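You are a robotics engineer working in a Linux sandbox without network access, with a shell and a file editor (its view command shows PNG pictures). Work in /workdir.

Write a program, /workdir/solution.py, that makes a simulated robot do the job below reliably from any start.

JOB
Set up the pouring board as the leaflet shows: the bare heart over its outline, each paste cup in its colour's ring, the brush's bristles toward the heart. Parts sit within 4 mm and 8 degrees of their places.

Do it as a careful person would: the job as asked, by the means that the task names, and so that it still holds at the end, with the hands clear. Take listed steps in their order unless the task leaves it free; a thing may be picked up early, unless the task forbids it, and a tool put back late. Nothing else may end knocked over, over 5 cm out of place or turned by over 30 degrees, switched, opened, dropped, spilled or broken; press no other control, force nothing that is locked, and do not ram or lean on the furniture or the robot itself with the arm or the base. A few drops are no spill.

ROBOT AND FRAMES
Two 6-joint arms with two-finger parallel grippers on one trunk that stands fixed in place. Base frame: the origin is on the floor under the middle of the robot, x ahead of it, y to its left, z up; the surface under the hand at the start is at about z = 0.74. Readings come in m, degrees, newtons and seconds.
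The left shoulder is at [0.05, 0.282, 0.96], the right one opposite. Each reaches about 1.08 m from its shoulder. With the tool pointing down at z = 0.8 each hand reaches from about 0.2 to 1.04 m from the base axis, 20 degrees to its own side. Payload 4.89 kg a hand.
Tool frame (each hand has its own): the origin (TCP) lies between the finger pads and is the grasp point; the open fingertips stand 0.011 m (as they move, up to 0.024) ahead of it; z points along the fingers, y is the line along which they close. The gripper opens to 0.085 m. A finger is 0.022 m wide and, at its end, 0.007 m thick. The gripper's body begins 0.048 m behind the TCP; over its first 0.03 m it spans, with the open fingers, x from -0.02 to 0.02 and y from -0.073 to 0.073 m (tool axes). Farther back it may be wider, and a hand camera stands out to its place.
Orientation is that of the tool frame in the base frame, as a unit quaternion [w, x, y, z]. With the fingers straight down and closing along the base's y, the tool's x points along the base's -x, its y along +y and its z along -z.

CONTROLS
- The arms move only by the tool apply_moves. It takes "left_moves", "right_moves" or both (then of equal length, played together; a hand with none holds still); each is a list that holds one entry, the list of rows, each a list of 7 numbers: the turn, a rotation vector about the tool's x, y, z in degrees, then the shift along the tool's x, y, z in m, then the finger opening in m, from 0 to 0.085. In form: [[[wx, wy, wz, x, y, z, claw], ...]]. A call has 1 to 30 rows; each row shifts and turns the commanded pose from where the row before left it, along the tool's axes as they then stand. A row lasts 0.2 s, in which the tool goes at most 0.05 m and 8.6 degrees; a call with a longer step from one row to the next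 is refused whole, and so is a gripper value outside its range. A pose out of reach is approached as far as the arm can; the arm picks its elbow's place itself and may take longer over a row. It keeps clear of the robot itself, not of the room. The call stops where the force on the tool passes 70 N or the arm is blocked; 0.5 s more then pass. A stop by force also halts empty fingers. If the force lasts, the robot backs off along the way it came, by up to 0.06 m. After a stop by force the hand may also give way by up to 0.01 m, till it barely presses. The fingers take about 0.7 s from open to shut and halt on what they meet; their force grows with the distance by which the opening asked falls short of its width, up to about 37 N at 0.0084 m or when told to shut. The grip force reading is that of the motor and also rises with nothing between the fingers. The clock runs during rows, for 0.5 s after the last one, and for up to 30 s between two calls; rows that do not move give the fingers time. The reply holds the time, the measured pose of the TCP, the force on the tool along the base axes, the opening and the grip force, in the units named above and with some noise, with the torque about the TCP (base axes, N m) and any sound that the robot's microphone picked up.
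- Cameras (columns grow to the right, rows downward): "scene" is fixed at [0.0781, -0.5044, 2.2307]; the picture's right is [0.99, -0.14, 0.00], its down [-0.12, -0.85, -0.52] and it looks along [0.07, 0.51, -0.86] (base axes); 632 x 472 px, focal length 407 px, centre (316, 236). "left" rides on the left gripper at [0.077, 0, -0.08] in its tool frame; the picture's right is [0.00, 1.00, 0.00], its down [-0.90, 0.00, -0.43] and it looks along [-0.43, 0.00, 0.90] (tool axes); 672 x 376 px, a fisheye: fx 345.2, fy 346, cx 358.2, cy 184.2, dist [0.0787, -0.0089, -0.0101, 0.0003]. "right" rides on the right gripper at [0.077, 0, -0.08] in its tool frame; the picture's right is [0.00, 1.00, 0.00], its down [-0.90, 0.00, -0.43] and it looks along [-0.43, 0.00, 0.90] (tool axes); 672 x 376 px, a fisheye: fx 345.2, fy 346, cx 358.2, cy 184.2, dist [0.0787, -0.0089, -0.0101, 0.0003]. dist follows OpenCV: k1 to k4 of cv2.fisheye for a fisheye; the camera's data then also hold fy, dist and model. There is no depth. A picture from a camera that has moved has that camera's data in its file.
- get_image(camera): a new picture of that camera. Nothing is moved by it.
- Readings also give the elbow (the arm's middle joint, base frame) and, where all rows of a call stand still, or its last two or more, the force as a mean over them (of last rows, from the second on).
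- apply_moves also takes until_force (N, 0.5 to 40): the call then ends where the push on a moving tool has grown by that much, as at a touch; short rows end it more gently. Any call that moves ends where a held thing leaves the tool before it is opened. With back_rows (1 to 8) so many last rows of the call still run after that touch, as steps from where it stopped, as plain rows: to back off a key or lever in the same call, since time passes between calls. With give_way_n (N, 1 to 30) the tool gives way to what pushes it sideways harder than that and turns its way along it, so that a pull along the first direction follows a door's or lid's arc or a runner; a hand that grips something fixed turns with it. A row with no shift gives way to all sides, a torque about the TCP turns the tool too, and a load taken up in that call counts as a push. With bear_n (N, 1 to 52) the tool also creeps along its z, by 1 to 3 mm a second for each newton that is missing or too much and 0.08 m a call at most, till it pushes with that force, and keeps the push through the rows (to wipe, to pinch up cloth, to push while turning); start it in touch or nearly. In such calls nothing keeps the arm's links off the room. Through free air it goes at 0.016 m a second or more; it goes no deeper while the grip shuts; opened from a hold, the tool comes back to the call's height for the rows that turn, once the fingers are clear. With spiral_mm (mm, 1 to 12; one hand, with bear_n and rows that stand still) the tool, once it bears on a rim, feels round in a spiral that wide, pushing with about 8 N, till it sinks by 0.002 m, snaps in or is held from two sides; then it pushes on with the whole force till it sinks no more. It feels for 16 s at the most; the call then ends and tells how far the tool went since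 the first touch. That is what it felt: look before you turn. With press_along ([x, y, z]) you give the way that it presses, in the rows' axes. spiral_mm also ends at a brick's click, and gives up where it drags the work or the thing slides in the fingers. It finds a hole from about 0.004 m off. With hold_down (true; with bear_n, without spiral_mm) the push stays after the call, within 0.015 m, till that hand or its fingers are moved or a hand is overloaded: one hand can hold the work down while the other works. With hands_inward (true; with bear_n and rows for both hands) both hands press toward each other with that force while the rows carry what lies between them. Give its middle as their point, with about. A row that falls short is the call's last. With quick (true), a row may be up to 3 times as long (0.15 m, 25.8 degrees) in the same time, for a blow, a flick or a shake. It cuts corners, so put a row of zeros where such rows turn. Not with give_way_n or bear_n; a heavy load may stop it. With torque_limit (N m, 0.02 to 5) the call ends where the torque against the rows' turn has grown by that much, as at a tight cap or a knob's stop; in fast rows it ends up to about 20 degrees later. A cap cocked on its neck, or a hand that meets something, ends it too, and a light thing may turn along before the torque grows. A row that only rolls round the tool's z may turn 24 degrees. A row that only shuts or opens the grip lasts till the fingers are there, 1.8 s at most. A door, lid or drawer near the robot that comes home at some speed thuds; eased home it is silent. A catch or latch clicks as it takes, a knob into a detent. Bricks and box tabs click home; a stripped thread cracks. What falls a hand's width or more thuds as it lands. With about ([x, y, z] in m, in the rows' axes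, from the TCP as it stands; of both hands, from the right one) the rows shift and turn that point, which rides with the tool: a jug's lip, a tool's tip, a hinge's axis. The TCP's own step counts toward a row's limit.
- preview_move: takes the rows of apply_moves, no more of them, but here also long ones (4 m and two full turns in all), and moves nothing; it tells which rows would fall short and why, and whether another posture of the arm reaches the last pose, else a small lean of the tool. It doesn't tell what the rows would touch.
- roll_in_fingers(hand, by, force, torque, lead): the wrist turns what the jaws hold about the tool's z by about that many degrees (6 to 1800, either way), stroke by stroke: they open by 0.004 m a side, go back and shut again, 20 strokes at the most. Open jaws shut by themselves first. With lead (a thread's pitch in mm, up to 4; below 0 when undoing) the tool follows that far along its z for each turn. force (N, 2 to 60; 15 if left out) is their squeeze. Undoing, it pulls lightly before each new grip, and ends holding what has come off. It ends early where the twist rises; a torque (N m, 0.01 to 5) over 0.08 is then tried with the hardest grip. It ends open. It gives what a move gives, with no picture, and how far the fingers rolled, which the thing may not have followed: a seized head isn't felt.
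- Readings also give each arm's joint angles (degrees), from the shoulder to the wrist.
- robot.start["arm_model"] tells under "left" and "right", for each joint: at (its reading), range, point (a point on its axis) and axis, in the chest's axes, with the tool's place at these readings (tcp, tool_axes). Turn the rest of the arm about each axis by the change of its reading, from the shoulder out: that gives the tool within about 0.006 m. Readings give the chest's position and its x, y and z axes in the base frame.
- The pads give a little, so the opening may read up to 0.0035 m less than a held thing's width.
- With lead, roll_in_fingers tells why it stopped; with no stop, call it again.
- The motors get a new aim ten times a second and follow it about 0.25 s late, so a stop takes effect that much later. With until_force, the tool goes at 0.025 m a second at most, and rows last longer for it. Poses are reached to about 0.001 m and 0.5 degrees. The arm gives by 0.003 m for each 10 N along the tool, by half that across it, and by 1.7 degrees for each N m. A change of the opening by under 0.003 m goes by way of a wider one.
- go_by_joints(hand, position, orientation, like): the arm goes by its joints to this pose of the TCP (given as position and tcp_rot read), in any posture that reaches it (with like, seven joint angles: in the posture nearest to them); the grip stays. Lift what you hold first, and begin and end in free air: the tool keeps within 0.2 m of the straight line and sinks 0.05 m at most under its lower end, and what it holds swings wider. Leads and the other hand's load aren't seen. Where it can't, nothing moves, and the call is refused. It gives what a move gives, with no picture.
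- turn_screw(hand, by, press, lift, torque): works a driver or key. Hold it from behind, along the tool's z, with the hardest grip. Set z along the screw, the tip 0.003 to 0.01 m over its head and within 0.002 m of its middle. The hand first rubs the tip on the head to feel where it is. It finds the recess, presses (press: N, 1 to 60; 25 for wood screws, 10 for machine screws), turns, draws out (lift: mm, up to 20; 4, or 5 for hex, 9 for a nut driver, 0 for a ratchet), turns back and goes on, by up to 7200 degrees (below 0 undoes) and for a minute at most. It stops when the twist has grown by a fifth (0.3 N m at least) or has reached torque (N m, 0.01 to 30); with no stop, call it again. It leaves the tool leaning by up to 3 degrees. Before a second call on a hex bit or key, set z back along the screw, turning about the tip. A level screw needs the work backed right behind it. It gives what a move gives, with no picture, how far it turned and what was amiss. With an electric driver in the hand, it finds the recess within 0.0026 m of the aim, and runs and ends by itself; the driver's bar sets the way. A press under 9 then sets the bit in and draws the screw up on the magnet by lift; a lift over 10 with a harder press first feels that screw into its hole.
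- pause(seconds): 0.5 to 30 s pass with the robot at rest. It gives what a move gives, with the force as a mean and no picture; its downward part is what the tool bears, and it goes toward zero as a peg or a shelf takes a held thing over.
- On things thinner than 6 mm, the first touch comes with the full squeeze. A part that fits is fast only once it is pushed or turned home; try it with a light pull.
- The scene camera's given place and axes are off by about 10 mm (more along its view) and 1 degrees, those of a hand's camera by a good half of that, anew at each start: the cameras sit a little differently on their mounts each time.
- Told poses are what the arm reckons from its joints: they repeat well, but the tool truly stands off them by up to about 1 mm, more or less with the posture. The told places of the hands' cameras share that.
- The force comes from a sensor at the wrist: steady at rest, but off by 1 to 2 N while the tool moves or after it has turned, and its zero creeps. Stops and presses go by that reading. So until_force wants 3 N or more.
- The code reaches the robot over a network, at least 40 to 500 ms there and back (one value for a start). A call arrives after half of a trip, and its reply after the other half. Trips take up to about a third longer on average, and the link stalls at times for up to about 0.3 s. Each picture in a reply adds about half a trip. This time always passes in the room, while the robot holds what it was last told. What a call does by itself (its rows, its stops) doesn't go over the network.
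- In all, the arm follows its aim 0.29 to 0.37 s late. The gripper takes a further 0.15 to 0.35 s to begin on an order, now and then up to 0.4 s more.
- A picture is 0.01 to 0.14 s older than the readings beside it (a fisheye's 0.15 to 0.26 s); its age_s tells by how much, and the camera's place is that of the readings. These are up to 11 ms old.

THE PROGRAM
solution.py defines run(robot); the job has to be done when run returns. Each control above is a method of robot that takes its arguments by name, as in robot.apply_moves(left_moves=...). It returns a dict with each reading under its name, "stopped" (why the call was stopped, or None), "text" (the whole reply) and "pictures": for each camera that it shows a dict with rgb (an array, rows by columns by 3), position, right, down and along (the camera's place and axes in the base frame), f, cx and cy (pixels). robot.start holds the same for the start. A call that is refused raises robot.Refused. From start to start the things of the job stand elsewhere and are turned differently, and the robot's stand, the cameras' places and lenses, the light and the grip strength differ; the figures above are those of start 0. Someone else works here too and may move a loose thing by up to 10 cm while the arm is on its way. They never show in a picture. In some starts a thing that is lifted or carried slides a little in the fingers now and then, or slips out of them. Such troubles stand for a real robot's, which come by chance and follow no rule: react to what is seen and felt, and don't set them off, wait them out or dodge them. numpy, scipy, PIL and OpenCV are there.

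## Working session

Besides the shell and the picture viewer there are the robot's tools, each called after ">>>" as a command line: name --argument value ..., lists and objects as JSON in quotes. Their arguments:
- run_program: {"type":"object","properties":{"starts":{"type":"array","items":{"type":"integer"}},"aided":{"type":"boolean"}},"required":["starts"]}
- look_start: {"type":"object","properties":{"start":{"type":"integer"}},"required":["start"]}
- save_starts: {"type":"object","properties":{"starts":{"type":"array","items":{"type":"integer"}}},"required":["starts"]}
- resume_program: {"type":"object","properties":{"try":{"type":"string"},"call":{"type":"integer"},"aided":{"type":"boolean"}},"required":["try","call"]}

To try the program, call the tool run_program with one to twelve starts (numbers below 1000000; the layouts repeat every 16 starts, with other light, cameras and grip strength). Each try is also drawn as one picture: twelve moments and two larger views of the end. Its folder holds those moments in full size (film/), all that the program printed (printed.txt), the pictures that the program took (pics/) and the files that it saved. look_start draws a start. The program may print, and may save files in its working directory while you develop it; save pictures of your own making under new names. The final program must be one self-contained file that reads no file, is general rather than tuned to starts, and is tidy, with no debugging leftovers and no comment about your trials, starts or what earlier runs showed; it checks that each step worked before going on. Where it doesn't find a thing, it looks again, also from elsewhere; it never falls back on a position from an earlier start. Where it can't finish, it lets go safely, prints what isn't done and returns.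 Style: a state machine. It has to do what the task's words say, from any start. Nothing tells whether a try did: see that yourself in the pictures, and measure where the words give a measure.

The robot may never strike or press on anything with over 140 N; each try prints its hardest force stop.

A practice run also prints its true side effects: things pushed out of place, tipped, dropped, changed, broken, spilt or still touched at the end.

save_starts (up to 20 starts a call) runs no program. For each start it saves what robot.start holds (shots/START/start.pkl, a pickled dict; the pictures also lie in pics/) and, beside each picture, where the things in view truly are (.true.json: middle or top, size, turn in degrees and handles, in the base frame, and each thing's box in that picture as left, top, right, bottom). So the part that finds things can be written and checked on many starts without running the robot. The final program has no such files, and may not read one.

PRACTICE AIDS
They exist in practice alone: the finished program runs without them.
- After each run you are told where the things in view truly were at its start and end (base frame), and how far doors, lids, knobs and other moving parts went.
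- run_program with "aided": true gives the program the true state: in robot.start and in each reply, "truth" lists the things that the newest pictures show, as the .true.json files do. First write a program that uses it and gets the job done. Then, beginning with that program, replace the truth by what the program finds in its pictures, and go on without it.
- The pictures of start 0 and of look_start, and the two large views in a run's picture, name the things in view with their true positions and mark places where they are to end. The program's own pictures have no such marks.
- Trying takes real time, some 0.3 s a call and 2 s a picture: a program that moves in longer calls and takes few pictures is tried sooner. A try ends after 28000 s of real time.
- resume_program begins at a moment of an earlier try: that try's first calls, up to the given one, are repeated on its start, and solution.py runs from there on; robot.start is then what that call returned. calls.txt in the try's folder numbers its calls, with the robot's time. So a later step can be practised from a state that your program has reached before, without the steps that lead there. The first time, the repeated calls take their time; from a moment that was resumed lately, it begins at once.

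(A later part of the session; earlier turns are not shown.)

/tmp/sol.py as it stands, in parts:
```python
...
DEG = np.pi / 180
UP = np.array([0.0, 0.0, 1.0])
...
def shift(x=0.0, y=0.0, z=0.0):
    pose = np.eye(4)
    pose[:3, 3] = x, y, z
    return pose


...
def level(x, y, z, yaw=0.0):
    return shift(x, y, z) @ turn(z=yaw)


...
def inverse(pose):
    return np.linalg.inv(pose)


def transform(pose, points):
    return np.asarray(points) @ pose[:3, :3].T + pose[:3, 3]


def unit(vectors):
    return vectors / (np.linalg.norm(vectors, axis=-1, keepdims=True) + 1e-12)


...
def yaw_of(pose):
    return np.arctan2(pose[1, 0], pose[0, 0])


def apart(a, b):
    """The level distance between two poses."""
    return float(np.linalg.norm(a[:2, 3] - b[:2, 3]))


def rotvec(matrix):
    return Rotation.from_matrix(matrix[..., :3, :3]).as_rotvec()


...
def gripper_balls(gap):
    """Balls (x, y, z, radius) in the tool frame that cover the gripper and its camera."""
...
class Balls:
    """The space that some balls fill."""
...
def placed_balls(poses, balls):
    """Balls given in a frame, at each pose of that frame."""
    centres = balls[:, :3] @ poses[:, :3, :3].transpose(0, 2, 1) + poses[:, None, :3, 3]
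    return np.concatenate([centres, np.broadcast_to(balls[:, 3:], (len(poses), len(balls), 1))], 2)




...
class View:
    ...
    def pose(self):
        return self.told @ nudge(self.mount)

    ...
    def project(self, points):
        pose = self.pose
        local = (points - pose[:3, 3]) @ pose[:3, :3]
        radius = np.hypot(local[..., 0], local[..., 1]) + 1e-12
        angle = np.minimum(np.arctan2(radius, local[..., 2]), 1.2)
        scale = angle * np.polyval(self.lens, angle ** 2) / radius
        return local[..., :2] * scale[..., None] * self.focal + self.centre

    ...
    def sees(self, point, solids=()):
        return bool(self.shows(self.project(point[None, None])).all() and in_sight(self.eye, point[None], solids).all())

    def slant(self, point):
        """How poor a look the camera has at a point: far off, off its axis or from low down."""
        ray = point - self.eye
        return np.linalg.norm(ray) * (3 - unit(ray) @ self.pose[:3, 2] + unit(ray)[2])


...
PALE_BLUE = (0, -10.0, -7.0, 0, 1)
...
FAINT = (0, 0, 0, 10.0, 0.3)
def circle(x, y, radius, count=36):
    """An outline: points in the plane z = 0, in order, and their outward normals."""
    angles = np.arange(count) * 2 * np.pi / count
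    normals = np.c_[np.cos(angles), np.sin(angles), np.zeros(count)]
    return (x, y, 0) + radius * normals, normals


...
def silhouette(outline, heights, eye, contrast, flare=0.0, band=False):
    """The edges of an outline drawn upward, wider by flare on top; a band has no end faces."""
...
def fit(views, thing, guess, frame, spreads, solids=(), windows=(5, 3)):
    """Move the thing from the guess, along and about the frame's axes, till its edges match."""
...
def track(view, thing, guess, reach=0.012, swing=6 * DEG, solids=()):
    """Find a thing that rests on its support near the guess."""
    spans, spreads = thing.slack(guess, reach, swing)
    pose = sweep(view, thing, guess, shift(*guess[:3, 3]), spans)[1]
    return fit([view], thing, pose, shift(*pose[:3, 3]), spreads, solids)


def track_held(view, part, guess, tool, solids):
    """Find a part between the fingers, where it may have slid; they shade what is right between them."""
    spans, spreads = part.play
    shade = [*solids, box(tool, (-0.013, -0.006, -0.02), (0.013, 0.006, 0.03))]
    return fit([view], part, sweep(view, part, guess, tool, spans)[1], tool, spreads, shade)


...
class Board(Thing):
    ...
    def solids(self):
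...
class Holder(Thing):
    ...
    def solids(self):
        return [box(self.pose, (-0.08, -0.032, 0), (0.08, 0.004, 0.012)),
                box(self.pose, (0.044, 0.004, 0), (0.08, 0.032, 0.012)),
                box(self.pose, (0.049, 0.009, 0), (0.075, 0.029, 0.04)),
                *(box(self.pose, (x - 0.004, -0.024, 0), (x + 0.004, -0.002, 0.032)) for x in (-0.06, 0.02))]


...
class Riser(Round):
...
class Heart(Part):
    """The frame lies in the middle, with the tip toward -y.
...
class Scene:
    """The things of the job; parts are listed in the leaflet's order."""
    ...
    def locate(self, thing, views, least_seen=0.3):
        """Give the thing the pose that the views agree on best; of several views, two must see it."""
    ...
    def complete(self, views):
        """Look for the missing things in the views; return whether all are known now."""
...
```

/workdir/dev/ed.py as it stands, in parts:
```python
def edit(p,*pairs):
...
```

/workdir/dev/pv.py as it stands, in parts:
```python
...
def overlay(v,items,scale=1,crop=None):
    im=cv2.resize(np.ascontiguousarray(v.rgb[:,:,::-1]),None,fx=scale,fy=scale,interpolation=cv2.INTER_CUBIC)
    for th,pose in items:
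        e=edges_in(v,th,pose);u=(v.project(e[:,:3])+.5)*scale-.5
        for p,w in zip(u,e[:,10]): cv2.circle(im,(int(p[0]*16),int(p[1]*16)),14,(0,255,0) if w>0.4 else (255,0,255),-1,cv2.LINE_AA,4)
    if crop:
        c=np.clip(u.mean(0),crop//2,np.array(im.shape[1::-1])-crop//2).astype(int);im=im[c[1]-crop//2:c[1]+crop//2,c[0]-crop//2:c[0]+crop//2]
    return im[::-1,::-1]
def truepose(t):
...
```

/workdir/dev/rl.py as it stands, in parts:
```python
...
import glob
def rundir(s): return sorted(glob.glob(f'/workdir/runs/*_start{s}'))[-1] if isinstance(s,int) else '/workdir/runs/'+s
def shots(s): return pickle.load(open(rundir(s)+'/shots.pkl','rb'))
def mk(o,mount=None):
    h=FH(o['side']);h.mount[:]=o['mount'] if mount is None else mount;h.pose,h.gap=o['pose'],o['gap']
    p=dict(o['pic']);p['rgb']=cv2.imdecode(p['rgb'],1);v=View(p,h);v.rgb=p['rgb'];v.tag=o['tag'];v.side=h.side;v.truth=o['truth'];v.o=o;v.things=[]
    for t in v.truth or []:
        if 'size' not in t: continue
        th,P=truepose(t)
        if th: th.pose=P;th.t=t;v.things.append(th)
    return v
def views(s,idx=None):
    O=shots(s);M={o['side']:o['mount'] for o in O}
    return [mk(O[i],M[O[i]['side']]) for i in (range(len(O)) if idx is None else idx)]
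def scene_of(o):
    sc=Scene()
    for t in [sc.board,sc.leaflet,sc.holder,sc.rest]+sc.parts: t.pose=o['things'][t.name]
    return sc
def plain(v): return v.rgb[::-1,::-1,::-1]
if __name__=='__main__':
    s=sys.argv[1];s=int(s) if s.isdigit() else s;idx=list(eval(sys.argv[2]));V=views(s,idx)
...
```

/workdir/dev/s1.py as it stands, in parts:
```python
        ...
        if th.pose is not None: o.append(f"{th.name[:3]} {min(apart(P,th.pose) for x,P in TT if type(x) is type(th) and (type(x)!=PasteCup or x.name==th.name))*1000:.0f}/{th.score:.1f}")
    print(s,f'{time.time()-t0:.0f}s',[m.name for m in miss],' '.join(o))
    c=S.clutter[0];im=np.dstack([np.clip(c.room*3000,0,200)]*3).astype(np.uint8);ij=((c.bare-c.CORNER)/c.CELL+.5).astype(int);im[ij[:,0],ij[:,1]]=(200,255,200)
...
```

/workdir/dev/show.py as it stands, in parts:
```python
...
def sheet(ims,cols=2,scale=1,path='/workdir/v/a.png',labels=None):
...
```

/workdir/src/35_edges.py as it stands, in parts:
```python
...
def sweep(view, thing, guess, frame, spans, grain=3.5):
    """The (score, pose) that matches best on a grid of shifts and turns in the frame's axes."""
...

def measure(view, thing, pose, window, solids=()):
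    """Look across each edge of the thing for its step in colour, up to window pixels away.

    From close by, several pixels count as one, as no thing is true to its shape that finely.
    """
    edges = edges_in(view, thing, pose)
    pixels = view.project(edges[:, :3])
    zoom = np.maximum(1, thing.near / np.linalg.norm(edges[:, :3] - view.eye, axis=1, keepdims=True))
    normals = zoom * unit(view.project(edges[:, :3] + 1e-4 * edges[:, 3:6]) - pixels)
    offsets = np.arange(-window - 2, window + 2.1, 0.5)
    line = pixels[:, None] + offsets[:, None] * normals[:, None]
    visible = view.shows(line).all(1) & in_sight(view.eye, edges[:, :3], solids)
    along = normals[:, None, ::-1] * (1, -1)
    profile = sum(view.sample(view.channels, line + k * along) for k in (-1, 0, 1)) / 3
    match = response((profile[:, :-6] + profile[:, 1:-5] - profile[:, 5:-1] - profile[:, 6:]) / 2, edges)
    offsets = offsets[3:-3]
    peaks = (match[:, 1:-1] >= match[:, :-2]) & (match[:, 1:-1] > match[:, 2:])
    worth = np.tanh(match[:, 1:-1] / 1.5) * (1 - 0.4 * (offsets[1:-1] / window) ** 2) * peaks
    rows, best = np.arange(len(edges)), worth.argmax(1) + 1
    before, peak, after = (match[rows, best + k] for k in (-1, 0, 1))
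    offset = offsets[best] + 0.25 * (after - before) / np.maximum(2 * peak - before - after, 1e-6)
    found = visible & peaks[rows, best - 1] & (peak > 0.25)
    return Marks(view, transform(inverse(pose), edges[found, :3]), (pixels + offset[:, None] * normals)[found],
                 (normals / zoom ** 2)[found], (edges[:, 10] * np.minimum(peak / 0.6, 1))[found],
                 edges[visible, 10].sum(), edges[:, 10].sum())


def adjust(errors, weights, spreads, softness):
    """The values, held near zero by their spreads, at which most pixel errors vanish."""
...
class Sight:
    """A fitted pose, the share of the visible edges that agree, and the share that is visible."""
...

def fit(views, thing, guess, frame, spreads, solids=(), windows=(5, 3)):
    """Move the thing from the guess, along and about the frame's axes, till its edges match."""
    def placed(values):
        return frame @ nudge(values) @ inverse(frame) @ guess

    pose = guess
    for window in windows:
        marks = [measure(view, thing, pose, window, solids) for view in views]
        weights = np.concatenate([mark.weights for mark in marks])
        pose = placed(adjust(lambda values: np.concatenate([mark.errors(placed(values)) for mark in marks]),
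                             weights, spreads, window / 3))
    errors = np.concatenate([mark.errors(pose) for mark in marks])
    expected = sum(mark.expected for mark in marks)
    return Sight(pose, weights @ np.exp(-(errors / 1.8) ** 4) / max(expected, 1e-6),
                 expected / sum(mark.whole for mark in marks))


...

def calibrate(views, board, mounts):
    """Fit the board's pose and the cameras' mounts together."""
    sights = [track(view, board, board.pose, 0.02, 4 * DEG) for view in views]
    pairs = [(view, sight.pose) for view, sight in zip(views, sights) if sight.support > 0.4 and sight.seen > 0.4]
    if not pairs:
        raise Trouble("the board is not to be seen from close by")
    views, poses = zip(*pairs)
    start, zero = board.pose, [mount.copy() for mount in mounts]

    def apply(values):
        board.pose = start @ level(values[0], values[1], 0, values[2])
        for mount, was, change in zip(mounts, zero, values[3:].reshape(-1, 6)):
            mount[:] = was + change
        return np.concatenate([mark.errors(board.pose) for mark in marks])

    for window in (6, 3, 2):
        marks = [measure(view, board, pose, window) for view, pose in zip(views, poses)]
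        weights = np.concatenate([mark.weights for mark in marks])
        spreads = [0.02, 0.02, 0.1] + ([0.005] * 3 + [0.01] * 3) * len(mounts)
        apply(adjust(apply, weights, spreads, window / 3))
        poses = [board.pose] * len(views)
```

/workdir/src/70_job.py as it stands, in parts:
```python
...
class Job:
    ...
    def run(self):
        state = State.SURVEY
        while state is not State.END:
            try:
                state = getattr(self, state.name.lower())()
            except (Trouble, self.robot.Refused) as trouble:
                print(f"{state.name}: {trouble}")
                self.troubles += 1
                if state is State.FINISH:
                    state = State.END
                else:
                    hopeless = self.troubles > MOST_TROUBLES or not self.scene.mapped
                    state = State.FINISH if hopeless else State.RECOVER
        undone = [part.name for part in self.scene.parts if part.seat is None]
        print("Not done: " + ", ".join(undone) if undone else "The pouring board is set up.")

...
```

View /workdir/v/a.png

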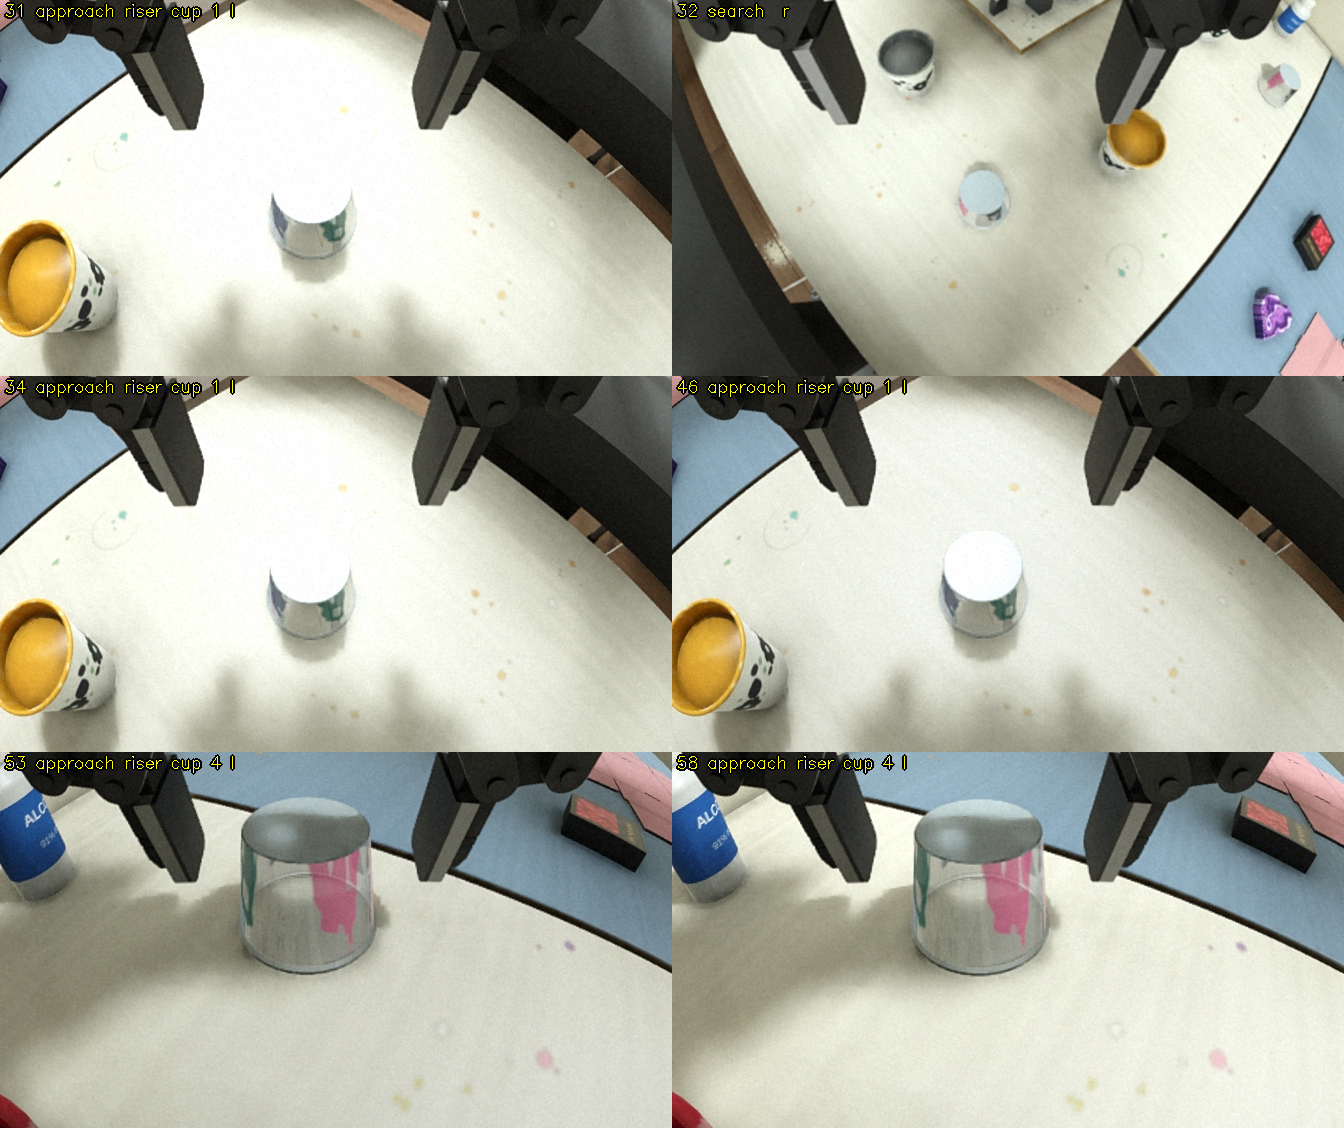

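```bash
cd /workdir/dev && cat > h1.py <<'E'
from rl import *
ims=[];lab=[]
for s in (22,32,33,34,36,37):
    O=shots(s)
    for i,o in enumerate(O):
        if o['tag']=='aim heart':
            v=mk(o);t=[t for t in v.truth if 'plywood' in t['name']][0];tool=o['tool'];P=o['things']['heart'];h=Heart('h',[])
            c=transform(inverse(tool),t['centre']);p=transform(inverse(tool),P[:3,3])
            body=Balls(placed_balls(tool[None],gripper_balls(0.007))[0])
            a=track_held(v,h,P,tool,[body])
            b=fit([v],h,a.pose,a.pose,(0.01,0.01,0.01,0.05,0.05,0.1),[body])
            print(s,i,'true',c*1000,'pred',p*1000,'est',transform(inverse(tool),a.pose[:3,3])*1000,'free',transform(inverse(tool),b.pose[:3,3])*1000,rotvec(inverse(a.pose)@b.pose)/DEG,'eye',transform(inverse(tool),v.eye).round(2))
            if len(ims)<6 and (s!=34 or i<48): ims.append(overlay(v,[(h,a.pose)]));lab.append(f'{s} {i}')
print(t)
sheet(ims,2,1,labels=lab)
E
python h1.py
```

```text
22 43 true [37.507 -0.137 84.482] pred [36.471 -0.    78.877] est [37.132  1.708 84.482] free [37.025  2.387 84.639] [0.368 0.422 0.054] eye [ 0.16 -0.27  0.05]
32 41 true [-37.254   0.76   70.521] pred [-35.5     0.     64.688] est [-39.81   -2.081  72.943] free [-39.718  -1.845  72.867] [ 0.171  0.508 -0.14 ] eye [-0.01 -0.23  0.25]
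33 39 true [-38.49   -1.067  71.16 ] pred [-35.5     0.     64.688] est [-37.65   -0.995  73.74 ] free [-37.658  -0.918  73.587] [-0.07  -0.104 -0.036] eye [-0.07  0.16 -0.21]
33 45 true [44.487  0.308 70.534] pred [45.12  -0.    63.017] est [43.24   1.074 70.235] free [43.054  1.627 70.318] [ 0.302  0.146 -0.015] eye [ 0.18 -0.24  0.01]
34 40 true [48.128 -0.149 65.794] pred [45.638 -0.    57.589] est [48.532  2.794 69.86 ] free [48.735  2.802 69.973] [-0.383  0.031  0.225] eye [ 0.08 -0.17 -0.24]
34 41 true [48.603 -0.743 65.521] pred [48.532  2.794 69.86 ] est [48.968  1.849 69.052] free [48.927  2.081 69.297] [0.213 0.113 0.017] eye [ 0.06 -0.19 -0.21]
34 47 true [44.076  0.064 62.57 ] pred [45.638  0.    57.589] est [45.066  2.355 66.911] free [45.614  2.119 66.83 ] [-0.773  0.242  0.628] eye [ 0.08 -0.15 -0.21]
34 53 true [44.119 -0.134 62.577] pred [45.638  0.    57.589] est [44.798  2.473 67.352] free [45.334  2.172 67.128] [-0.807  0.18   0.583] eye [ 0.08 -0.15 -0.21]
34 59 true [44.19   0.141 63.015] pred [45.638  0.    57.589] est [44.775  2.191 67.539] free [45.383  1.926 67.5  ] [-0.803  0.303  0.65 ] eye [ 0.08 -0.15 -0.21]
34 65 true [44.35   0.453 63.005] pred [45.638  0.    57.589] est [44.787  2.497 66.742] free [45.372  2.181 66.53 ] [-0.823  0.224  0.617] eye [ 0.08 -0.15 -0.21]
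34 71 true [44.746 -0.054 62.235] pred [45.638  0.    57.589] est [44.835  2.468 67.077] free [45.332  2.133 66.72 ] [-0.731  0.108  0.518] eye [ 0.08 -0.15 -0.21]
34 77 true [44.715  0.501 62.017] pred [45.638  0.    57.589] est [44.936  2.536 66.595] free [45.494  2.162 66.257] [-0.852  0.136  0.587] eye [ 0.08 -0.15 -0.21]
36 45 true [43.182  0.241 76.96 ] pred [41.559  0.    71.363] est [42.036  2.502 77.452] free [41.891  2.916 77.609] [0.004 0.543 0.09 ] eye [ 0.19 -0.27  0.03]
37 69 true [-37.367  -0.574  86.652] pred [-36.471   0.     78.877] est [-36.842  -1.68   88.106] free [-36.764  -2.478  88.231] [0.439 0.54  0.048] eye [-0.14  0.28  0.08]
{'name': 'bare plywood heart', 'centre': [0.634, 0.272, 0.846], 'size': [0.179, 0.164, 0.007], 'yaw': -94.0, 'tilt': 22, 'foot_top_z': [0.803, 0.889]}
```

```bash
cd /workdir/dev && grep -n -B6 -A16 "left the tool" ../runs/012_start33/log.txt | cut -c1-200 | head -60; cat > r1.py <<'E'
from rl import *
V=views(35);sc=scene_of(V[-1].o);print([(r.name,None if r.pose is None else r.pose[:2,3]) for r in sc.risers])
R={tuple(np.round(t.pose[:2,3],2)):t for v in V for t in v.things if isinstance(t,Riser)}
miss=[t for t in R.values() if min(apart(t.pose,r.pose) for r in sc.risers if r.pose is not None)>0.01][0];print(miss.pose[:3,3])
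ims=[];lab=[]
for i,v in enumerate(V):
    if v.sees(miss.pose[:3,3]+0.04*UP):
        s=track(v,miss,miss.pose,0.006);print(i,round(s.support,2),round(s.seen,2),round(apart(s.pose,miss.pose)*1000,1),round(v.slant(miss.pose[:3,3]),2))
        u=np.clip(v.project(miss.pose[:3,3]+0.02*UP),50,[621,325]).astype(int);ims.append(v.rgb[u[1]-50:u[1]+50,u[0]-50:u[0]+50][::-1,::-1,::-1]);lab.append(f'{i} {s.support:.2f}')
sheet(ims,7,2,labels=lab)
E
python r1.py
```

```text
53-!! approach c259 v59 Trouble('the red paste cup is not where it was') 0.96/1.00/0.5mm/0.0 0.07/1.00/9.8mm/0.0 err [-22.5  49.4   0.5] tilt 0.0/0
54-recover c260 v59 t576 cpu0 
55-search c268 v61 t596 cpu0 2 views
56-plan c268 v61 t596 cpu1 red paste cup left lean 0,0 cost 0.5  from [ 0.56  -0.239  0.74 ]
57-  approach c278 v64 t622 cpu0 err [ 0.1 -0.5  0.5] tilt 0.0/0 0.97/1.00/1.0mm/0.0 0.95/1.00/0.3mm/0.0 0.89/0.82/0.5mm/0.0
58-  grasp c280 v64 t627 cpu0 gap 0.054
59:   STOP stopped in row 14 (left hand): the held thing left the tool; the commanded pose is now the measured one 
60:!! carry c282 v64 Trouble('the left arm fell short (stopped in row 14 (left hand): the held thing left the tool; the commanded pose is now the measured one)') err [ 0.1 -0.5  0.5] tilt 0.0/0
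61-recover c284 v64 t637 cpu0 
62-search c293 v67 t663 cpu1 3 views
63-plan c293 v67 t663 cpu1 red paste cup left lean 0,0 cost 0.5  from [ 0.662 -0.136  0.74 ]
64-  approach c304 v70 t690 cpu0 err [-0.5 -0.5  0.5] tilt 0.0/0 0.98/1.00/1.0mm/0.0 0.97/1.00/0.1mm/0.0 0.93/0.86/0.5mm/0.0
65-  grasp c306 v70 t695 cpu0 gap 0.0536
66-  aim c310 v71 t702 cpu0 err [-0.9 -0.6  0.7] tilt 0.6/0 0.98/0.49/1.4mm/0.6 B[-0.6 -0.5]
67-  set_down c316 v71 t714 cpu0  feel True [0.3 0.4 0.6]
68-  check c317 v72 t714 cpu0 err [-0.6 -0.2  0.5] tilt 0.0/0 seat True off 0.9 0.96/0.93/0.9mm/0.0 B[-0.6 -0.3]
69-plan c317 v72 t714 cpu0 dropper right lean 15,15 cost 0.7  from [ 1.014 -0.27   0.74 ]
70-  approach c329 v75 t744 cpu0 err [ 0.7 -0.2  0. ] tilt 0.0/0 0.84/1.00/0.4mm/0.0 0.89/1.00/0.2mm/0.0 0.84/1.00/0.6mm/0.0
71-  grasp c331 v75 t749 cpu0 gap 0.0324
72-  aim c335 v76 t756 cpu0 err [ 2.2  0.9 -1.3] tilt 2.8/1 0.92/0.68/3.9mm/2.9 B[0.6 0.1]
73-  set_down c341 v76 t769 cpu0  feel True [-0.3 -0.7 -0.3]
74-  check c342 v77 t769 cpu0 err [ 0.7  1.  -0. ] tilt 0.0/0 seat True off 0.6 0.81/0.96/0.6mm/0.0 B[1.  0.1]
75-plan c342 v77 t769 cpu0 brush right lean 0,0 cost 2.4  from [0.536 0.301 0.768]
76-  approach c351 v80 t786 cpu0 err [-0.   0.6  0. ] tilt 0.0/18 yaw -0.4 0.77/0.97/0.7mm/0.4 0.80/0.97/0.2mm/0.0 0.82/0.72/0.5mm/0.1
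[('riser cup 1', array([ 0.791, -0.067])), ('riser cup 2', array([ 0.904, -0.074])), ('riser cup 3', array([ 0.512, -0.181])), ('riser cup 4', None)]
[ 0.5   -0.017  0.74 ]
0 0.98 1.0 8.5 0.61
2 0.88 1.0 7.8 0.56
5 0.93 1.0 7.4 1.14
6 0.85 0.78 11.3 0.64
7 0.82 1.0 12.6 0.56
8 0.17 0.59 1.7 0.46
10 0.85 1.0 6.1 0.47
12 0.91 1.0 7.4 0.66
14 0.9 1.0 7.3 0.53
16 0.94 1.0 7.4 0.54
17 0.95 1.0 6.8 0.58
19 0.91 1.0 7.8 0.44
28 0.91 1.0 8.2 0.45
29 0.89 1.0 7.4 0.42
31 0.94 0.69 5.8 0.92
```

```bash
cd /workdir/dev && cat > r2.py <<'E'
from rl import *
V=views(35);o=V[-1].o
for k,p in o['things'].items(): print(k,None if p is None else (p[:3,3],round(yaw_of(p)/DEG,1)))
T={t.name+str(np.round(t.pose[:2,3],2)):t for v in V for t in v.things}
b=[t for t in T.values() if t.name=='board'][0];print('true',b.pose[:3,3],yaw_of(b.pose)/DEG)
for i,v in enumerate(V[:16]):
    s=track(v,b,o['things']['board'],0.02,4*DEG);print(i,v.side,round(s.support,2),round(s.seen,2),(s.pose-b.pose)[:2,3]*1000,v.eye)
sheet([overlay(v,[(b,o['things']['board'])]) for v in V[:16]],4,0.55,labels=range(16))
E
python r2.py
```

```text
board (array([0.46 , 0.207, 0.754]), np.float64(164.0))
leaflet (array([0.782, 0.214, 0.74 ]), np.float64(-92.8))
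brush holder (array([0.489, 0.484, 0.74 ]), np.float64(82.0))
heart's rest (array([0.67 , 0.528, 0.74 ]), np.float64(-95.0))
riser cup 1 (array([ 0.791, -0.067,  0.74 ]), np.float64(0.0))
riser cup 2 (array([ 0.904, -0.074,  0.74 ]), np.float64(0.0))
riser cup 3 (array([ 0.512, -0.181,  0.74 ]), np.float64(0.0))
riser cup 4 None
heart (array([0.665, 0.527, 0.775]), np.float64(-87.0))
silver paste cup (array([ 0.759, -0.156,  0.74 ]), np.float64(0.0))
gold paste cup (array([ 0.599, -0.126,  0.74 ]), np.float64(0.0))
red paste cup (array([ 0.652, -0.023,  0.74 ]), np.float64(0.0))
dropper (array([ 0.684, -0.187,  0.74 ]), np.float64(0.0))
brush (array([0.499, 0.462, 0.768]), np.float64(82.0))
stir stick (array([0.479, 0.548, 0.752]), np.float64(82.0))
true [0.46  0.214 0.754] 164.0
0 right 0.91 0.76 [ 0.1   -7.222] [ 0.355 -0.222  1.163]
1 right 0.72 0.06 [ 0.476 -5.808] [ 0.715 -0.222  1.163]
2 left 0.96 1.0 [ 0.091 -7.249] [0.355 0.15  1.161]
3 left 0.44 0.02 [  5.074 -22.773] [0.694 0.15  1.161]
4 left 0.99 0.09 [ 0.122 -5.6  ] [0.696 0.481 1.159]
5 left 0.9 1.0 [ 0.096 -7.432] [0.354 0.482 1.16 ]
6 right 0.78 0.91 [-4.271 -6.759] [0.34  0.286 1.002]
7 right 0.76 0.96 [ 2.53  -7.163] [0.305 0.17  1.002]
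8 right 0.78 0.96 [ 6.817 -2.223] [0.408 0.128 1.031]
9 right 0.77 0.99 [6.26  4.386] [0.47  0.121 1.031]
10 right 0.77 0.97 [0.761 8.31 ] [0.517 0.165 1.031]
11 left 0.89 0.97 [-5.23  4.84] [0.498 0.249 1.029]
12 left 0.9 1.0 [-6.693 -0.942] [0.424 0.334 0.999]
13 left 0.9 0.93 [-3.748 -5.98 ] [0.383 0.231 1.03 ]
14 left 0.94 0.95 [ 2.531 -6.886] [0.311 0.144 1.   ]
15 left 0.89 0.92 [ 6.444 -2.624] [0.419 0.12  1.029]
```

```bash
cd /workdir && python - <<'E'
import sys;sys.path.insert(0,'dev');from ed import edit
edit('35_edges.py',
("""    for window in (6, 3, 2):
        marks = [measure(view, board, pose, window) for view, pose in zip(views, poses)]
        weights = np.concatenate([mark.weights for mark in marks])
        spreads = [0.02, 0.02, 0.1] + ([0.005] * 3 + [0.01] * 3) * len(mounts)
        apply(adjust(apply, weights, spreads, window / 3))
        poses = [board.pose] * len(views)
""","""    for window, softness in ((6, 15), (5, 2), (3, 1), (2, 0.7)):
        marks = [measure(view, board, pose, window) for view, pose in zip(views, poses)]
        weights = np.concatenate([mark.weights for mark in marks])
        spreads = [0.02, 0.02, 0.1] + ([0.005] * 3 + [0.01] * 3) * len(mounts)
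        apply(adjust(apply, weights, spreads, softness, values))
        poses = [board.pose] * len(views)
"""))
E
sed -n '/^def adjust/,/^    return values/p' src/35_edges.py
```

```text
def adjust(errors, weights, spreads, softness):
    """The values, held near zero by their spreads, at which most pixel errors vanish."""
    spreads = np.asarray(spreads, float)
    values, free = np.zeros(len(spreads)), np.flatnonzero(spreads)
    for _ in range(5):
        now = errors(values)
        slopes = np.array([errors(values + 1e-5 * (np.arange(len(values)) == k)) - now for k in free]) / 1e-5
        pull = slopes * weights / (1 + (now / softness) ** 2)
        hold = spreads[free] ** -2.0
        values[free] -= np.linalg.solve(pull @ slopes.T + np.diag(hold), pull @ now + hold * values[free])
    return values
```

```bash
cd /workdir && python - <<'E'
import sys;sys.path.insert(0,'dev');from ed import edit
edit('35_edges.py',
('''def adjust(errors, weights, spreads, softness):
    """The values, held near zero by their spreads, at which most pixel errors vanish."""
    spreads = np.asarray(spreads, float)
    values, free = np.zeros(len(spreads)), np.flatnonzero(spreads)
''','''def adjust(errors, weights, spreads, softness, values):
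    """Change the values, held near zero by their spreads, till most pixel errors vanish."""
    spreads, free = np.asarray(spreads, float), np.flatnonzero(spreads)
'''),
("pull @ now + hold * values[free])\n    return values\n","pull @ now + hold * values[free])\n"),
("""    pose = guess
    for window in windows:
        marks = [measure(view, thing, pose, window, solids) for view in views]
        weights = np.concatenate([mark.weights for mark in marks])
        pose = placed(adjust(lambda values: np.concatenate([mark.errors(placed(values)) for mark in marks]),
                             weights, spreads, window / 3))
    errors = np.concatenate([mark.errors(pose) for mark in marks])
    expected = sum(mark.expected for mark in marks)
    return Sight(pose, weights @ np.exp(-(errors / 1.8) ** 4) / max(expected, 1e-6),
""","""    def errors(values):
        return np.concatenate([mark.errors(placed(values)) for mark in marks])

    change = np.zeros(6)
    for window in (5, 3):
        marks = [measure(view, thing, placed(change), window, solids) for view in views]
        weights = np.concatenate([mark.weights for mark in marks])
        adjust(errors, weights, spreads, window / 3, change)
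    expected = sum(mark.expected for mark in marks)
    return Sight(placed(change), weights @ np.exp(-(errors(change) / 1.8) ** 4) / max(expected, 1e-6),
"""),
("solids=(), windows=(5, 3)):","solids=()):"),
(("    start, zero = board.pose, [mount.copy()",None),'''    start = board.pose

    def errors(values):
        board.pose = start @ level(values[0], values[1], 0, values[2])
        for mount, value in zip(mounts, values[3:].reshape(-1, 6)):
            mount[:] = value
        return np.concatenate([mark.errors(board.pose) for mark in marks])

    spreads = [0.02, 0.02, 0.1] + ([0.005] * 3 + [0.01] * 3) * len(mounts)
    change = np.zeros(len(spreads))
    for window, softness in ((6, 15), (5, 2), (3, 1), (2, 0.7)):
        marks = [measure(view, board, pose, window) for view, pose in zip(views, poses)]
        adjust(errors, np.concatenate([mark.weights for mark in marks]), spreads, softness, change)
        errors(change)
        poses = [board.pose] * len(views)
'''))
E
cd dev && cat > sv.py <<'E'
# replay the survey of logged runs
from rl import *
import os
def truths(V):
    T={}
    for v in V:
        for t in v.truth:
            if 'size' in t: T[(t['name'],tuple(np.round(t['centre'][:2],2)))]=t
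    return list(T.values())
def replay(d,verbose=True):
    O=shots(d);n=[i for i,o in enumerate(O) if o['tag'].split()[0] in('survey','calibrate')];M={'right':np.zeros(6),'left':np.zeros(6)}
    V=[mk(O[i],np.zeros(6)) for i in n]
    for v in V: v.mount=M[v.side]
    sc=Scene();t0=time.time()
    for th,v in product((sc.board,sc.leaflet),[v for v in V if 'survey' in v.tag][::-1]):
        if th.pose is None: sc.locate(th,[v],0.5)
    calibrate(V,sc.board,list(M.values()));sc.locate(sc.leaflet,V);ok=sc.complete(V)
    T=truths(V);out=[]
    b=[truepose(t)[1] for t in T if t['name']=='pouring board'][0]
    sp=np.array([(s.pose-sc.board.pose)[:2,3]*1000 for v in V for s in [track(v,sc.board,sc.board.pose)] if s.seen>0.5])
    for p in sc.parts:
        if p.pose is None: out.append(f'MISS {p.name}');continue
        key={'riser':'riser','heart':'plywood','brush':'dabbing','stir':'stir'}.get(p.name.split()[0],p.name)
        c=[t for t in T if key in t['name']]
        if not c: continue
        e=min(np.linalg.norm(t['centre'][:2]-p.pose[:2,3]) for t in c)*1000
        if e>3.5: out.append(f'{p.name} {e:.1f}')
    print(d,'ok' if ok else 'NO','board',(sc.board.pose-b)[:2,3]*1000,'spread',abs(sp).max().round(1),M['right']*1000,M['left']*1000,out,f'{time.time()-t0:.0f}s',flush=True)
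    return sc,V,T
if __name__=='__main__':
    for d in sorted(glob.glob('/workdir/runs/'+sys.argv[1])): replay(os.path.basename(d))
E
python sv.py '01[12]_*'
```

```text
011_start22 ok board [-0.382  0.096] spread 1.3 [ 4.84  -1.379 -2.464  1.275 -6.261 -4.564] [ 7.866  2.105 -1.668 -0.472 10.252  3.774] [] 25s
012_start32 ok board [-0.645 -1.084] spread 4.2 [-2.184  2.362  9.262 -8.107 -5.042 -5.183] [ 4.261  2.036 -6.506  5.92   2.592  8.546] ['red paste cup 3.6'] 19s
012_start33 ok board [-0.037  0.374] spread 1.0 [ 3.369  0.343  8.833  6.851 -3.659  9.708] [ 4.427 -0.369  2.462  7.501  4.641 -0.016] ['stir stick 4.1'] 22s
012_start34 ok board [ 0.285 -0.58 ] spread 1.9 [ -5.282  -2.334 -14.266  -2.796   5.715  -2.764] [ -0.282  -6.048   2.761 -14.143  -5.628  -7.719] [] 22s
012_start35 NO board [ 0.083 -7.304] spread 15.5 [-1.763 -1.688  6.866  0.348 -5.933 -3.695] [ 1.06  -3.571  8.197 -2.274  4.655  6.089] ['riser cup 1 8.3', 'riser cup 2 8.2', 'riser cup 3 8.5', 'MISS riser cup 4', 'heart 7.6', 'silver paste cup 7.8', 'gold paste cup 7.2', 'red paste cup 7.3', 'dropper 8.5', 'brush 47.6', 'stir stick 134.7'] 19s
012_start36 ok board [0.341 0.596] spread 1.0 [  0.584   1.933 -17.423  12.015   5.463  -1.443] [ 4.791 -2.645 -5.706 -5.78   3.727 -0.751] ['stir stick 4.3'] 27s
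012_start37 ok board [ 0.571 -1.483] spread 0.9 [-2.553 -0.589 -2.955  4.882  3.465 -0.951] [-2.08  -0.72   2.618 -8.827  1.927  0.939] [] 24s
```

```bash
cd /workdir/dev && cat > r3.py <<'E'
from rl import *
O=shots(35);M={'right':np.zeros(6),'left':np.zeros(6)};V=[mk(o,np.zeros(6)) for o in O[:16]]
for v in V: v.mount=M[v.side]
sc=Scene()
for v in V[:6][::-1]:
    if sc.board.pose is None: sc.locate(sc.board,[v],0.5)
print(sc.board.pose[:2,3],yaw_of(sc.board.pose)/DEG)
for i,v in enumerate(V):
    s=track(v,sc.board,sc.board.pose,0.02,4*DEG);s2=track(v,sc.board,sc.board.pose,0.035,4*DEG);print(i,v.side,round(s.support,2),round(s.seen,2),(s.pose-sc.board.pose)[:2,3]*1000,round(s2.support,2),(s2.pose-sc.board.pose)[:2,3]*1000)
E
python r3.py
```

```text
[0.462 0.196] 164.6473071154325
0 right 0.72 0.78 [ 1.006 24.259] 0.72 [ 0.954 24.263]
1 right 0.94 0.06 [-4.505 23.765] 0.94 [-4.505 23.765]
2 left 0.72 1.0 [-1.126  8.354] 0.72 [-1.126  8.354]
3 left 0.39 0.03 [ 4.145 -2.25 ] 0.39 [  0.026 -14.41 ]
4 left 0.96 0.09 [-3.264 -1.87 ] 0.96 [-3.264 -1.87 ]
5 left 0.65 1.0 [0.002 0.003] 0.65 [0.002 0.003]
6 right 0.3 0.92 [-5.581 11.923] 0.3 [-5.581 11.923]
7 right 0.31 0.96 [ 0.694 14.053] 0.31 [ 0.694 14.053]
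8 right 0.36 0.95 [ 2.78  18.288] 0.36 [ 2.78  18.288]
9 right 0.3 0.97 [-1.715 20.133] 0.33 [-2.077 22.254]
10 right 0.31 0.97 [-6.943 19.457] 0.32 [-4.842 23.779]
11 left 0.29 0.95 [-12.553  19.533] 0.39 [-8.791 22.847]
12 left 0.37 0.99 [-8.779 14.411] 0.37 [-8.779 14.411]
13 left 0.35 0.94 [-5.272  8.028] 0.35 [-5.272  8.028]
14 left 0.36 0.95 [3.26  9.693] 0.36 [3.26  9.693]
15 left 0.39 0.87 [ 6.304 17.239] 0.39 [ 6.304 17.239]
```

```bash
cd /workdir && python - <<'E'
import sys;sys.path.insert(0,'dev');from ed import edit
edit('35_edges.py',
(("def calibrate(views",None),'''def calibrate(views, board, mounts):
    """Fit the board's pose and the cameras' mounts together; return how well the views then agree."""
    start = board.pose

    def afloat(view):
        """The board as one view has it, free of the table."""
        pose = sweep(view, board, board.pose, board.pose, (0.025, 0.025, 0.015, 0, 0, 4 * DEG))[1]
        return fit([view], board, pose, pose, (0.01, 0.01, 0.01, 0.03, 0.03, 0.1))

    def errors(values):
        board.pose = start @ level(values[0], values[1], 0, values[2])
        for mount, value in zip(mounts, values[3:].reshape(-1, 6)):
            mount[:] = value
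        return np.concatenate([mark.errors(board.pose) for mark in marks])

    spreads = [0.02, 0.02, 0.1] + ([0.005] * 3 + [0.01] * 3) * len(mounts)
    change = np.concatenate([np.zeros(3), *mounts])
    sights = [afloat(view) for view in views]
    poses = [sight.pose if sight.support > 0.4 else None for sight in sights]
    for window, softness in ((3, 15), (6, 3), (3, 1), (2, 0.7)):
        marks = [measure(view, board, pose, window) for view, pose in zip(views, poses) if pose is not None]
        if not marks:
            return 0.0
        adjust(errors, np.concatenate([mark.weights for mark in marks]), spreads, softness, change)
        agreeing = abs(errors(change)) < 2
        poses = [board.pose] * len(views)
    return np.concatenate([mark.weights for mark in marks]) @ agreeing / sum(mark.expected for mark in marks)
'''))
edit('dev/sv.py',("calibrate(V,sc.board,list(M.values()));","q=calibrate(V,sc.board,list(M.values()));"),("'board',(sc","round(q,2),'board',(sc"))
E
cd dev; python sv.py '01[12]_*'
```

```text
011_start22 ok 0.86 board [-0.4    0.098] spread 1.3 [ 4.353 -2.106 -2.348 -1.002 -4.693 -5.292] [ 7.941  2.084 -1.678 -0.499 10.072  3.435] [] 28s
012_start32 ok 0.91 board [-0.337 -0.554] spread 1.1 [ -0.4     0.537  13.946 -10.474  -0.678  -2.149] [ 4.256  1.583 -6.532  4.405  3.544  8.701] [] 21s
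012_start33 ok 0.9 board [-0.107  0.383] spread 0.4 [ 4.08  -0.583  9.454  6.036 -3.767 10.216] [ 4.456 -0.521  2.464  7.108  4.506  0.595] ['stir stick 4.1'] 27s
012_start34 ok 0.86 board [ 0.126 -0.712] spread 0.5 [ -3.039  -3.929 -16.596  -5.508   0.52   -2.796] [ -0.221  -6.106   2.755 -14.106  -6.071  -7.129] [] 27s
012_start35 ok 0.92 board [-0.105  0.065] spread 0.4 [ 4.713 -3.773  9.32  -0.438 -2.013  0.371] [ 7.78  -2.692  8.007  0.172  5.812  5.802] [] 25s
012_start36 ok 0.89 board [0.214 0.271] spread 0.6 [  0.801   1.953 -18.291  11.48    4.008  -3.05 ] [ 4.805 -2.687 -5.734 -5.826  3.159 -0.514] ['stir stick 4.2'] 36s
012_start37 ok 0.89 board [ 0.572 -1.483] spread 0.9 [-2.554 -0.59  -2.953  4.881  3.468 -0.948] [-2.08  -0.719  2.618 -8.826  1.926  0.938] [] 32s
```

```bash
cd /workdir/dev && cat > t5.py <<'E'
# riser edge variants
from rl import *
import os
S=sys.modules['sol']
def resp_sum(steps,edges): return (steps*edges[:,None,6:9]).sum(-1)+edges[:,None,9]*np.linalg.norm(steps*(1,0.7,0.7),axis=-1)
def resp_max(steps,edges): return np.maximum((steps*edges[:,None,6:9]).sum(-1),np.where(edges[:,None,9]>0,edges[:,None,9]*np.linalg.norm(steps*(1,0.7,0.7),axis=-1),-9))
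def mkedges(top,wall):
    def edges(self,eye): return np.vstack([silhouette(circle(0,0,0.0193),(0.0395,0.04),eye,top),silhouette(circle(0,0,0.0257),(0,0.04),eye,wall,-0.0065)])
    return edges
VAR={'old':(resp_sum,PALE_BLUE,FAINT,0),
 'max4':(resp_max,(0,-10,-7,4,1),FAINT,0),'max4clip':(resp_max,(0,-10,-7,4,1),FAINT,1),'max7clip':(resp_max,(0,-10,-7,7,1),FAINT,1),'max4w.6clip':(resp_max,(0,-10,-7,4,1),(0,0,0,10,0.6),1),'max3w.6clip':(resp_max,(0,-10,-7,2.5,1),(0,0,0,8,0.6),1)}
R={k:([],[]) for k in VAR};rng=np.random.default_rng(0)
for d in sorted(glob.glob('/workdir/runs/01[12]_*')):
    d=os.path.basename(d)
    if '35' in d: continue
    O=shots(d)
    for i,o in enumerate(O):
        if not(o['tag'].startswith(('approach riser','check riser')) or (o['tag'].startswith('search') and i%2)): continue
        v=mk(o);free=v.free.copy();clip=free*(1-cv2.erode((v.rgb.min(2)>=248).astype(np.uint8),np.ones((9,9))))
        sol=[s for t in v.things if hasattr(t,'solids') and not isinstance(t,Riser) for s in t.solids()]
        rs=[t for t in v.things if isinstance(t,Riser)]
        pos=[t for t in rs if np.linalg.norm(t.pose[:3,3]-v.eye)<0.36 and v.sees(t.pose[:3,3]+0.04*UP,sol)]
        neg=[]
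        B=o['things']['board']
        for P in [B@s for s in Riser.seats]+[level(*(v.eye+v.pose[:3,2]*0.2)[:2]+rng.normal(0,0.06,2),0.74) for k in range(2)]+[shift(*0.03*unit(np.r_[rng.normal(0,1,2),0]))@t.pose for t in pos[:1]]:
            if all(apart(P,t.pose)>0.025 for t in rs) and np.linalg.norm(P[:3,3]-v.eye)<0.36 and v.sees(P[:3,3]+0.04*UP,sol): neg.append(P)
        for k,(rf,top,wall,c) in VAR.items():
            S.response=rf;Riser.edges=mkedges(top,wall);v.free=clip if c else free;r=Riser('r')
            for t in pos:
                s=track(v,r,shift(*rng.normal(0,0.002,2),0)@t.pose,solids=sol+[x for u in rs if u is not t for x in u.solids()]);R[k][0].append((s.support,s.seen,apart(s.pose,t.pose)*1000,int(d[-2:]),i))
            for P in neg:
                s=track(v,r,P,solids=sol);R[k][1].append((s.support,s.seen))
for k,(p,n) in R.items():
    p=np.array(p);n=np.array(n);p=p[p[:,1]>0.3];n=n[n[:,1]>0.3]
    print(k,len(p),len(n),'pos',np.percentile(p[:,0],[0,2,5,20,50]),'err',np.percentile(p[:,2],[50,90,98,100]),'neg',np.percentile(n[:,0],[50,90,98,100]))
    print('   worst',[(int(a[3]),int(a[4]),round(a[0],2)) for a in p[np.argsort(p[:,0])[:6]]])
E
python t5.py
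```

```text
old 173 345 pos [0.235 0.261 0.514 0.77  0.846] err [ 1.086  3.13   9.797 13.807] neg [0.114 0.233 0.381 0.513]
   worst [(37, 37, np.float64(0.23)), (37, 40, np.float64(0.23)), (37, 34, np.float64(0.25)), (37, 31, np.float64(0.26)), (37, 43, np.float64(0.27)), (37, 58, np.float64(0.29))]
max4 173 347 pos [0.313 0.437 0.653 0.895 0.92 ] err [ 1.075  2.452  3.963 14.791] neg [0.19  0.381 0.518 0.649]
   worst [(37, 43, np.float64(0.31)), (37, 40, np.float64(0.41)), (37, 31, np.float64(0.42)), (37, 37, np.float64(0.43)), (37, 34, np.float64(0.44)), (32, 35, np.float64(0.5))]
max4clip 173 342 pos [0.509 0.653 0.728 0.892 0.918] err [1.086 2.418 3.745 6.398] neg [0.192 0.381 0.519 0.649]
   worst [(32, 35, np.float64(0.51)), (32, 28, np.float64(0.6)), (32, 34, np.float64(0.62)), (32, 37, np.float64(0.65)), (32, 31, np.float64(0.66)), (32, 37, np.float64(0.66))]
max7clip 173 342 pos [0.507 0.591 0.699 0.896 0.92 ] err [ 1.092  2.502  4.168 15.36 ] neg [0.224 0.43  0.537 0.653]
   worst [(32, 35, np.float64(0.51)), (37, 43, np.float64(0.55)), (32, 28, np.float64(0.57)), (37, 40, np.float64(0.58)), (32, 31, np.float64(0.6)), (32, 37, np.float64(0.63))]
max4w.6clip 173 342 pos [0.567 0.664 0.724 0.847 0.888] err [1.068 2.494 3.892 6.897] neg [0.199 0.376 0.471 0.581]
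   worst [(32, 35, np.float64(0.57)), (32, 37, np.float64(0.63)), (32, 28, np.float64(0.64)), (32, 31, np.float64(0.66)), (32, 34, np.float64(0.67)), (32, 37, np.float64(0.69))]
max3w.6clip 173 342 pos [0.552 0.659 0.726 0.834 0.875] err [1.058 2.479 3.513 6.939] neg [0.169 0.341 0.451 0.574]
   worst [(32, 35, np.float64(0.55)), (32, 28, np.float64(0.56)), (32, 37, np.float64(0.61)), (32, 31, np.float64(0.64)), (32, 37, np.float64(0.68)), (32, 32, np.float64(0.68))]
```

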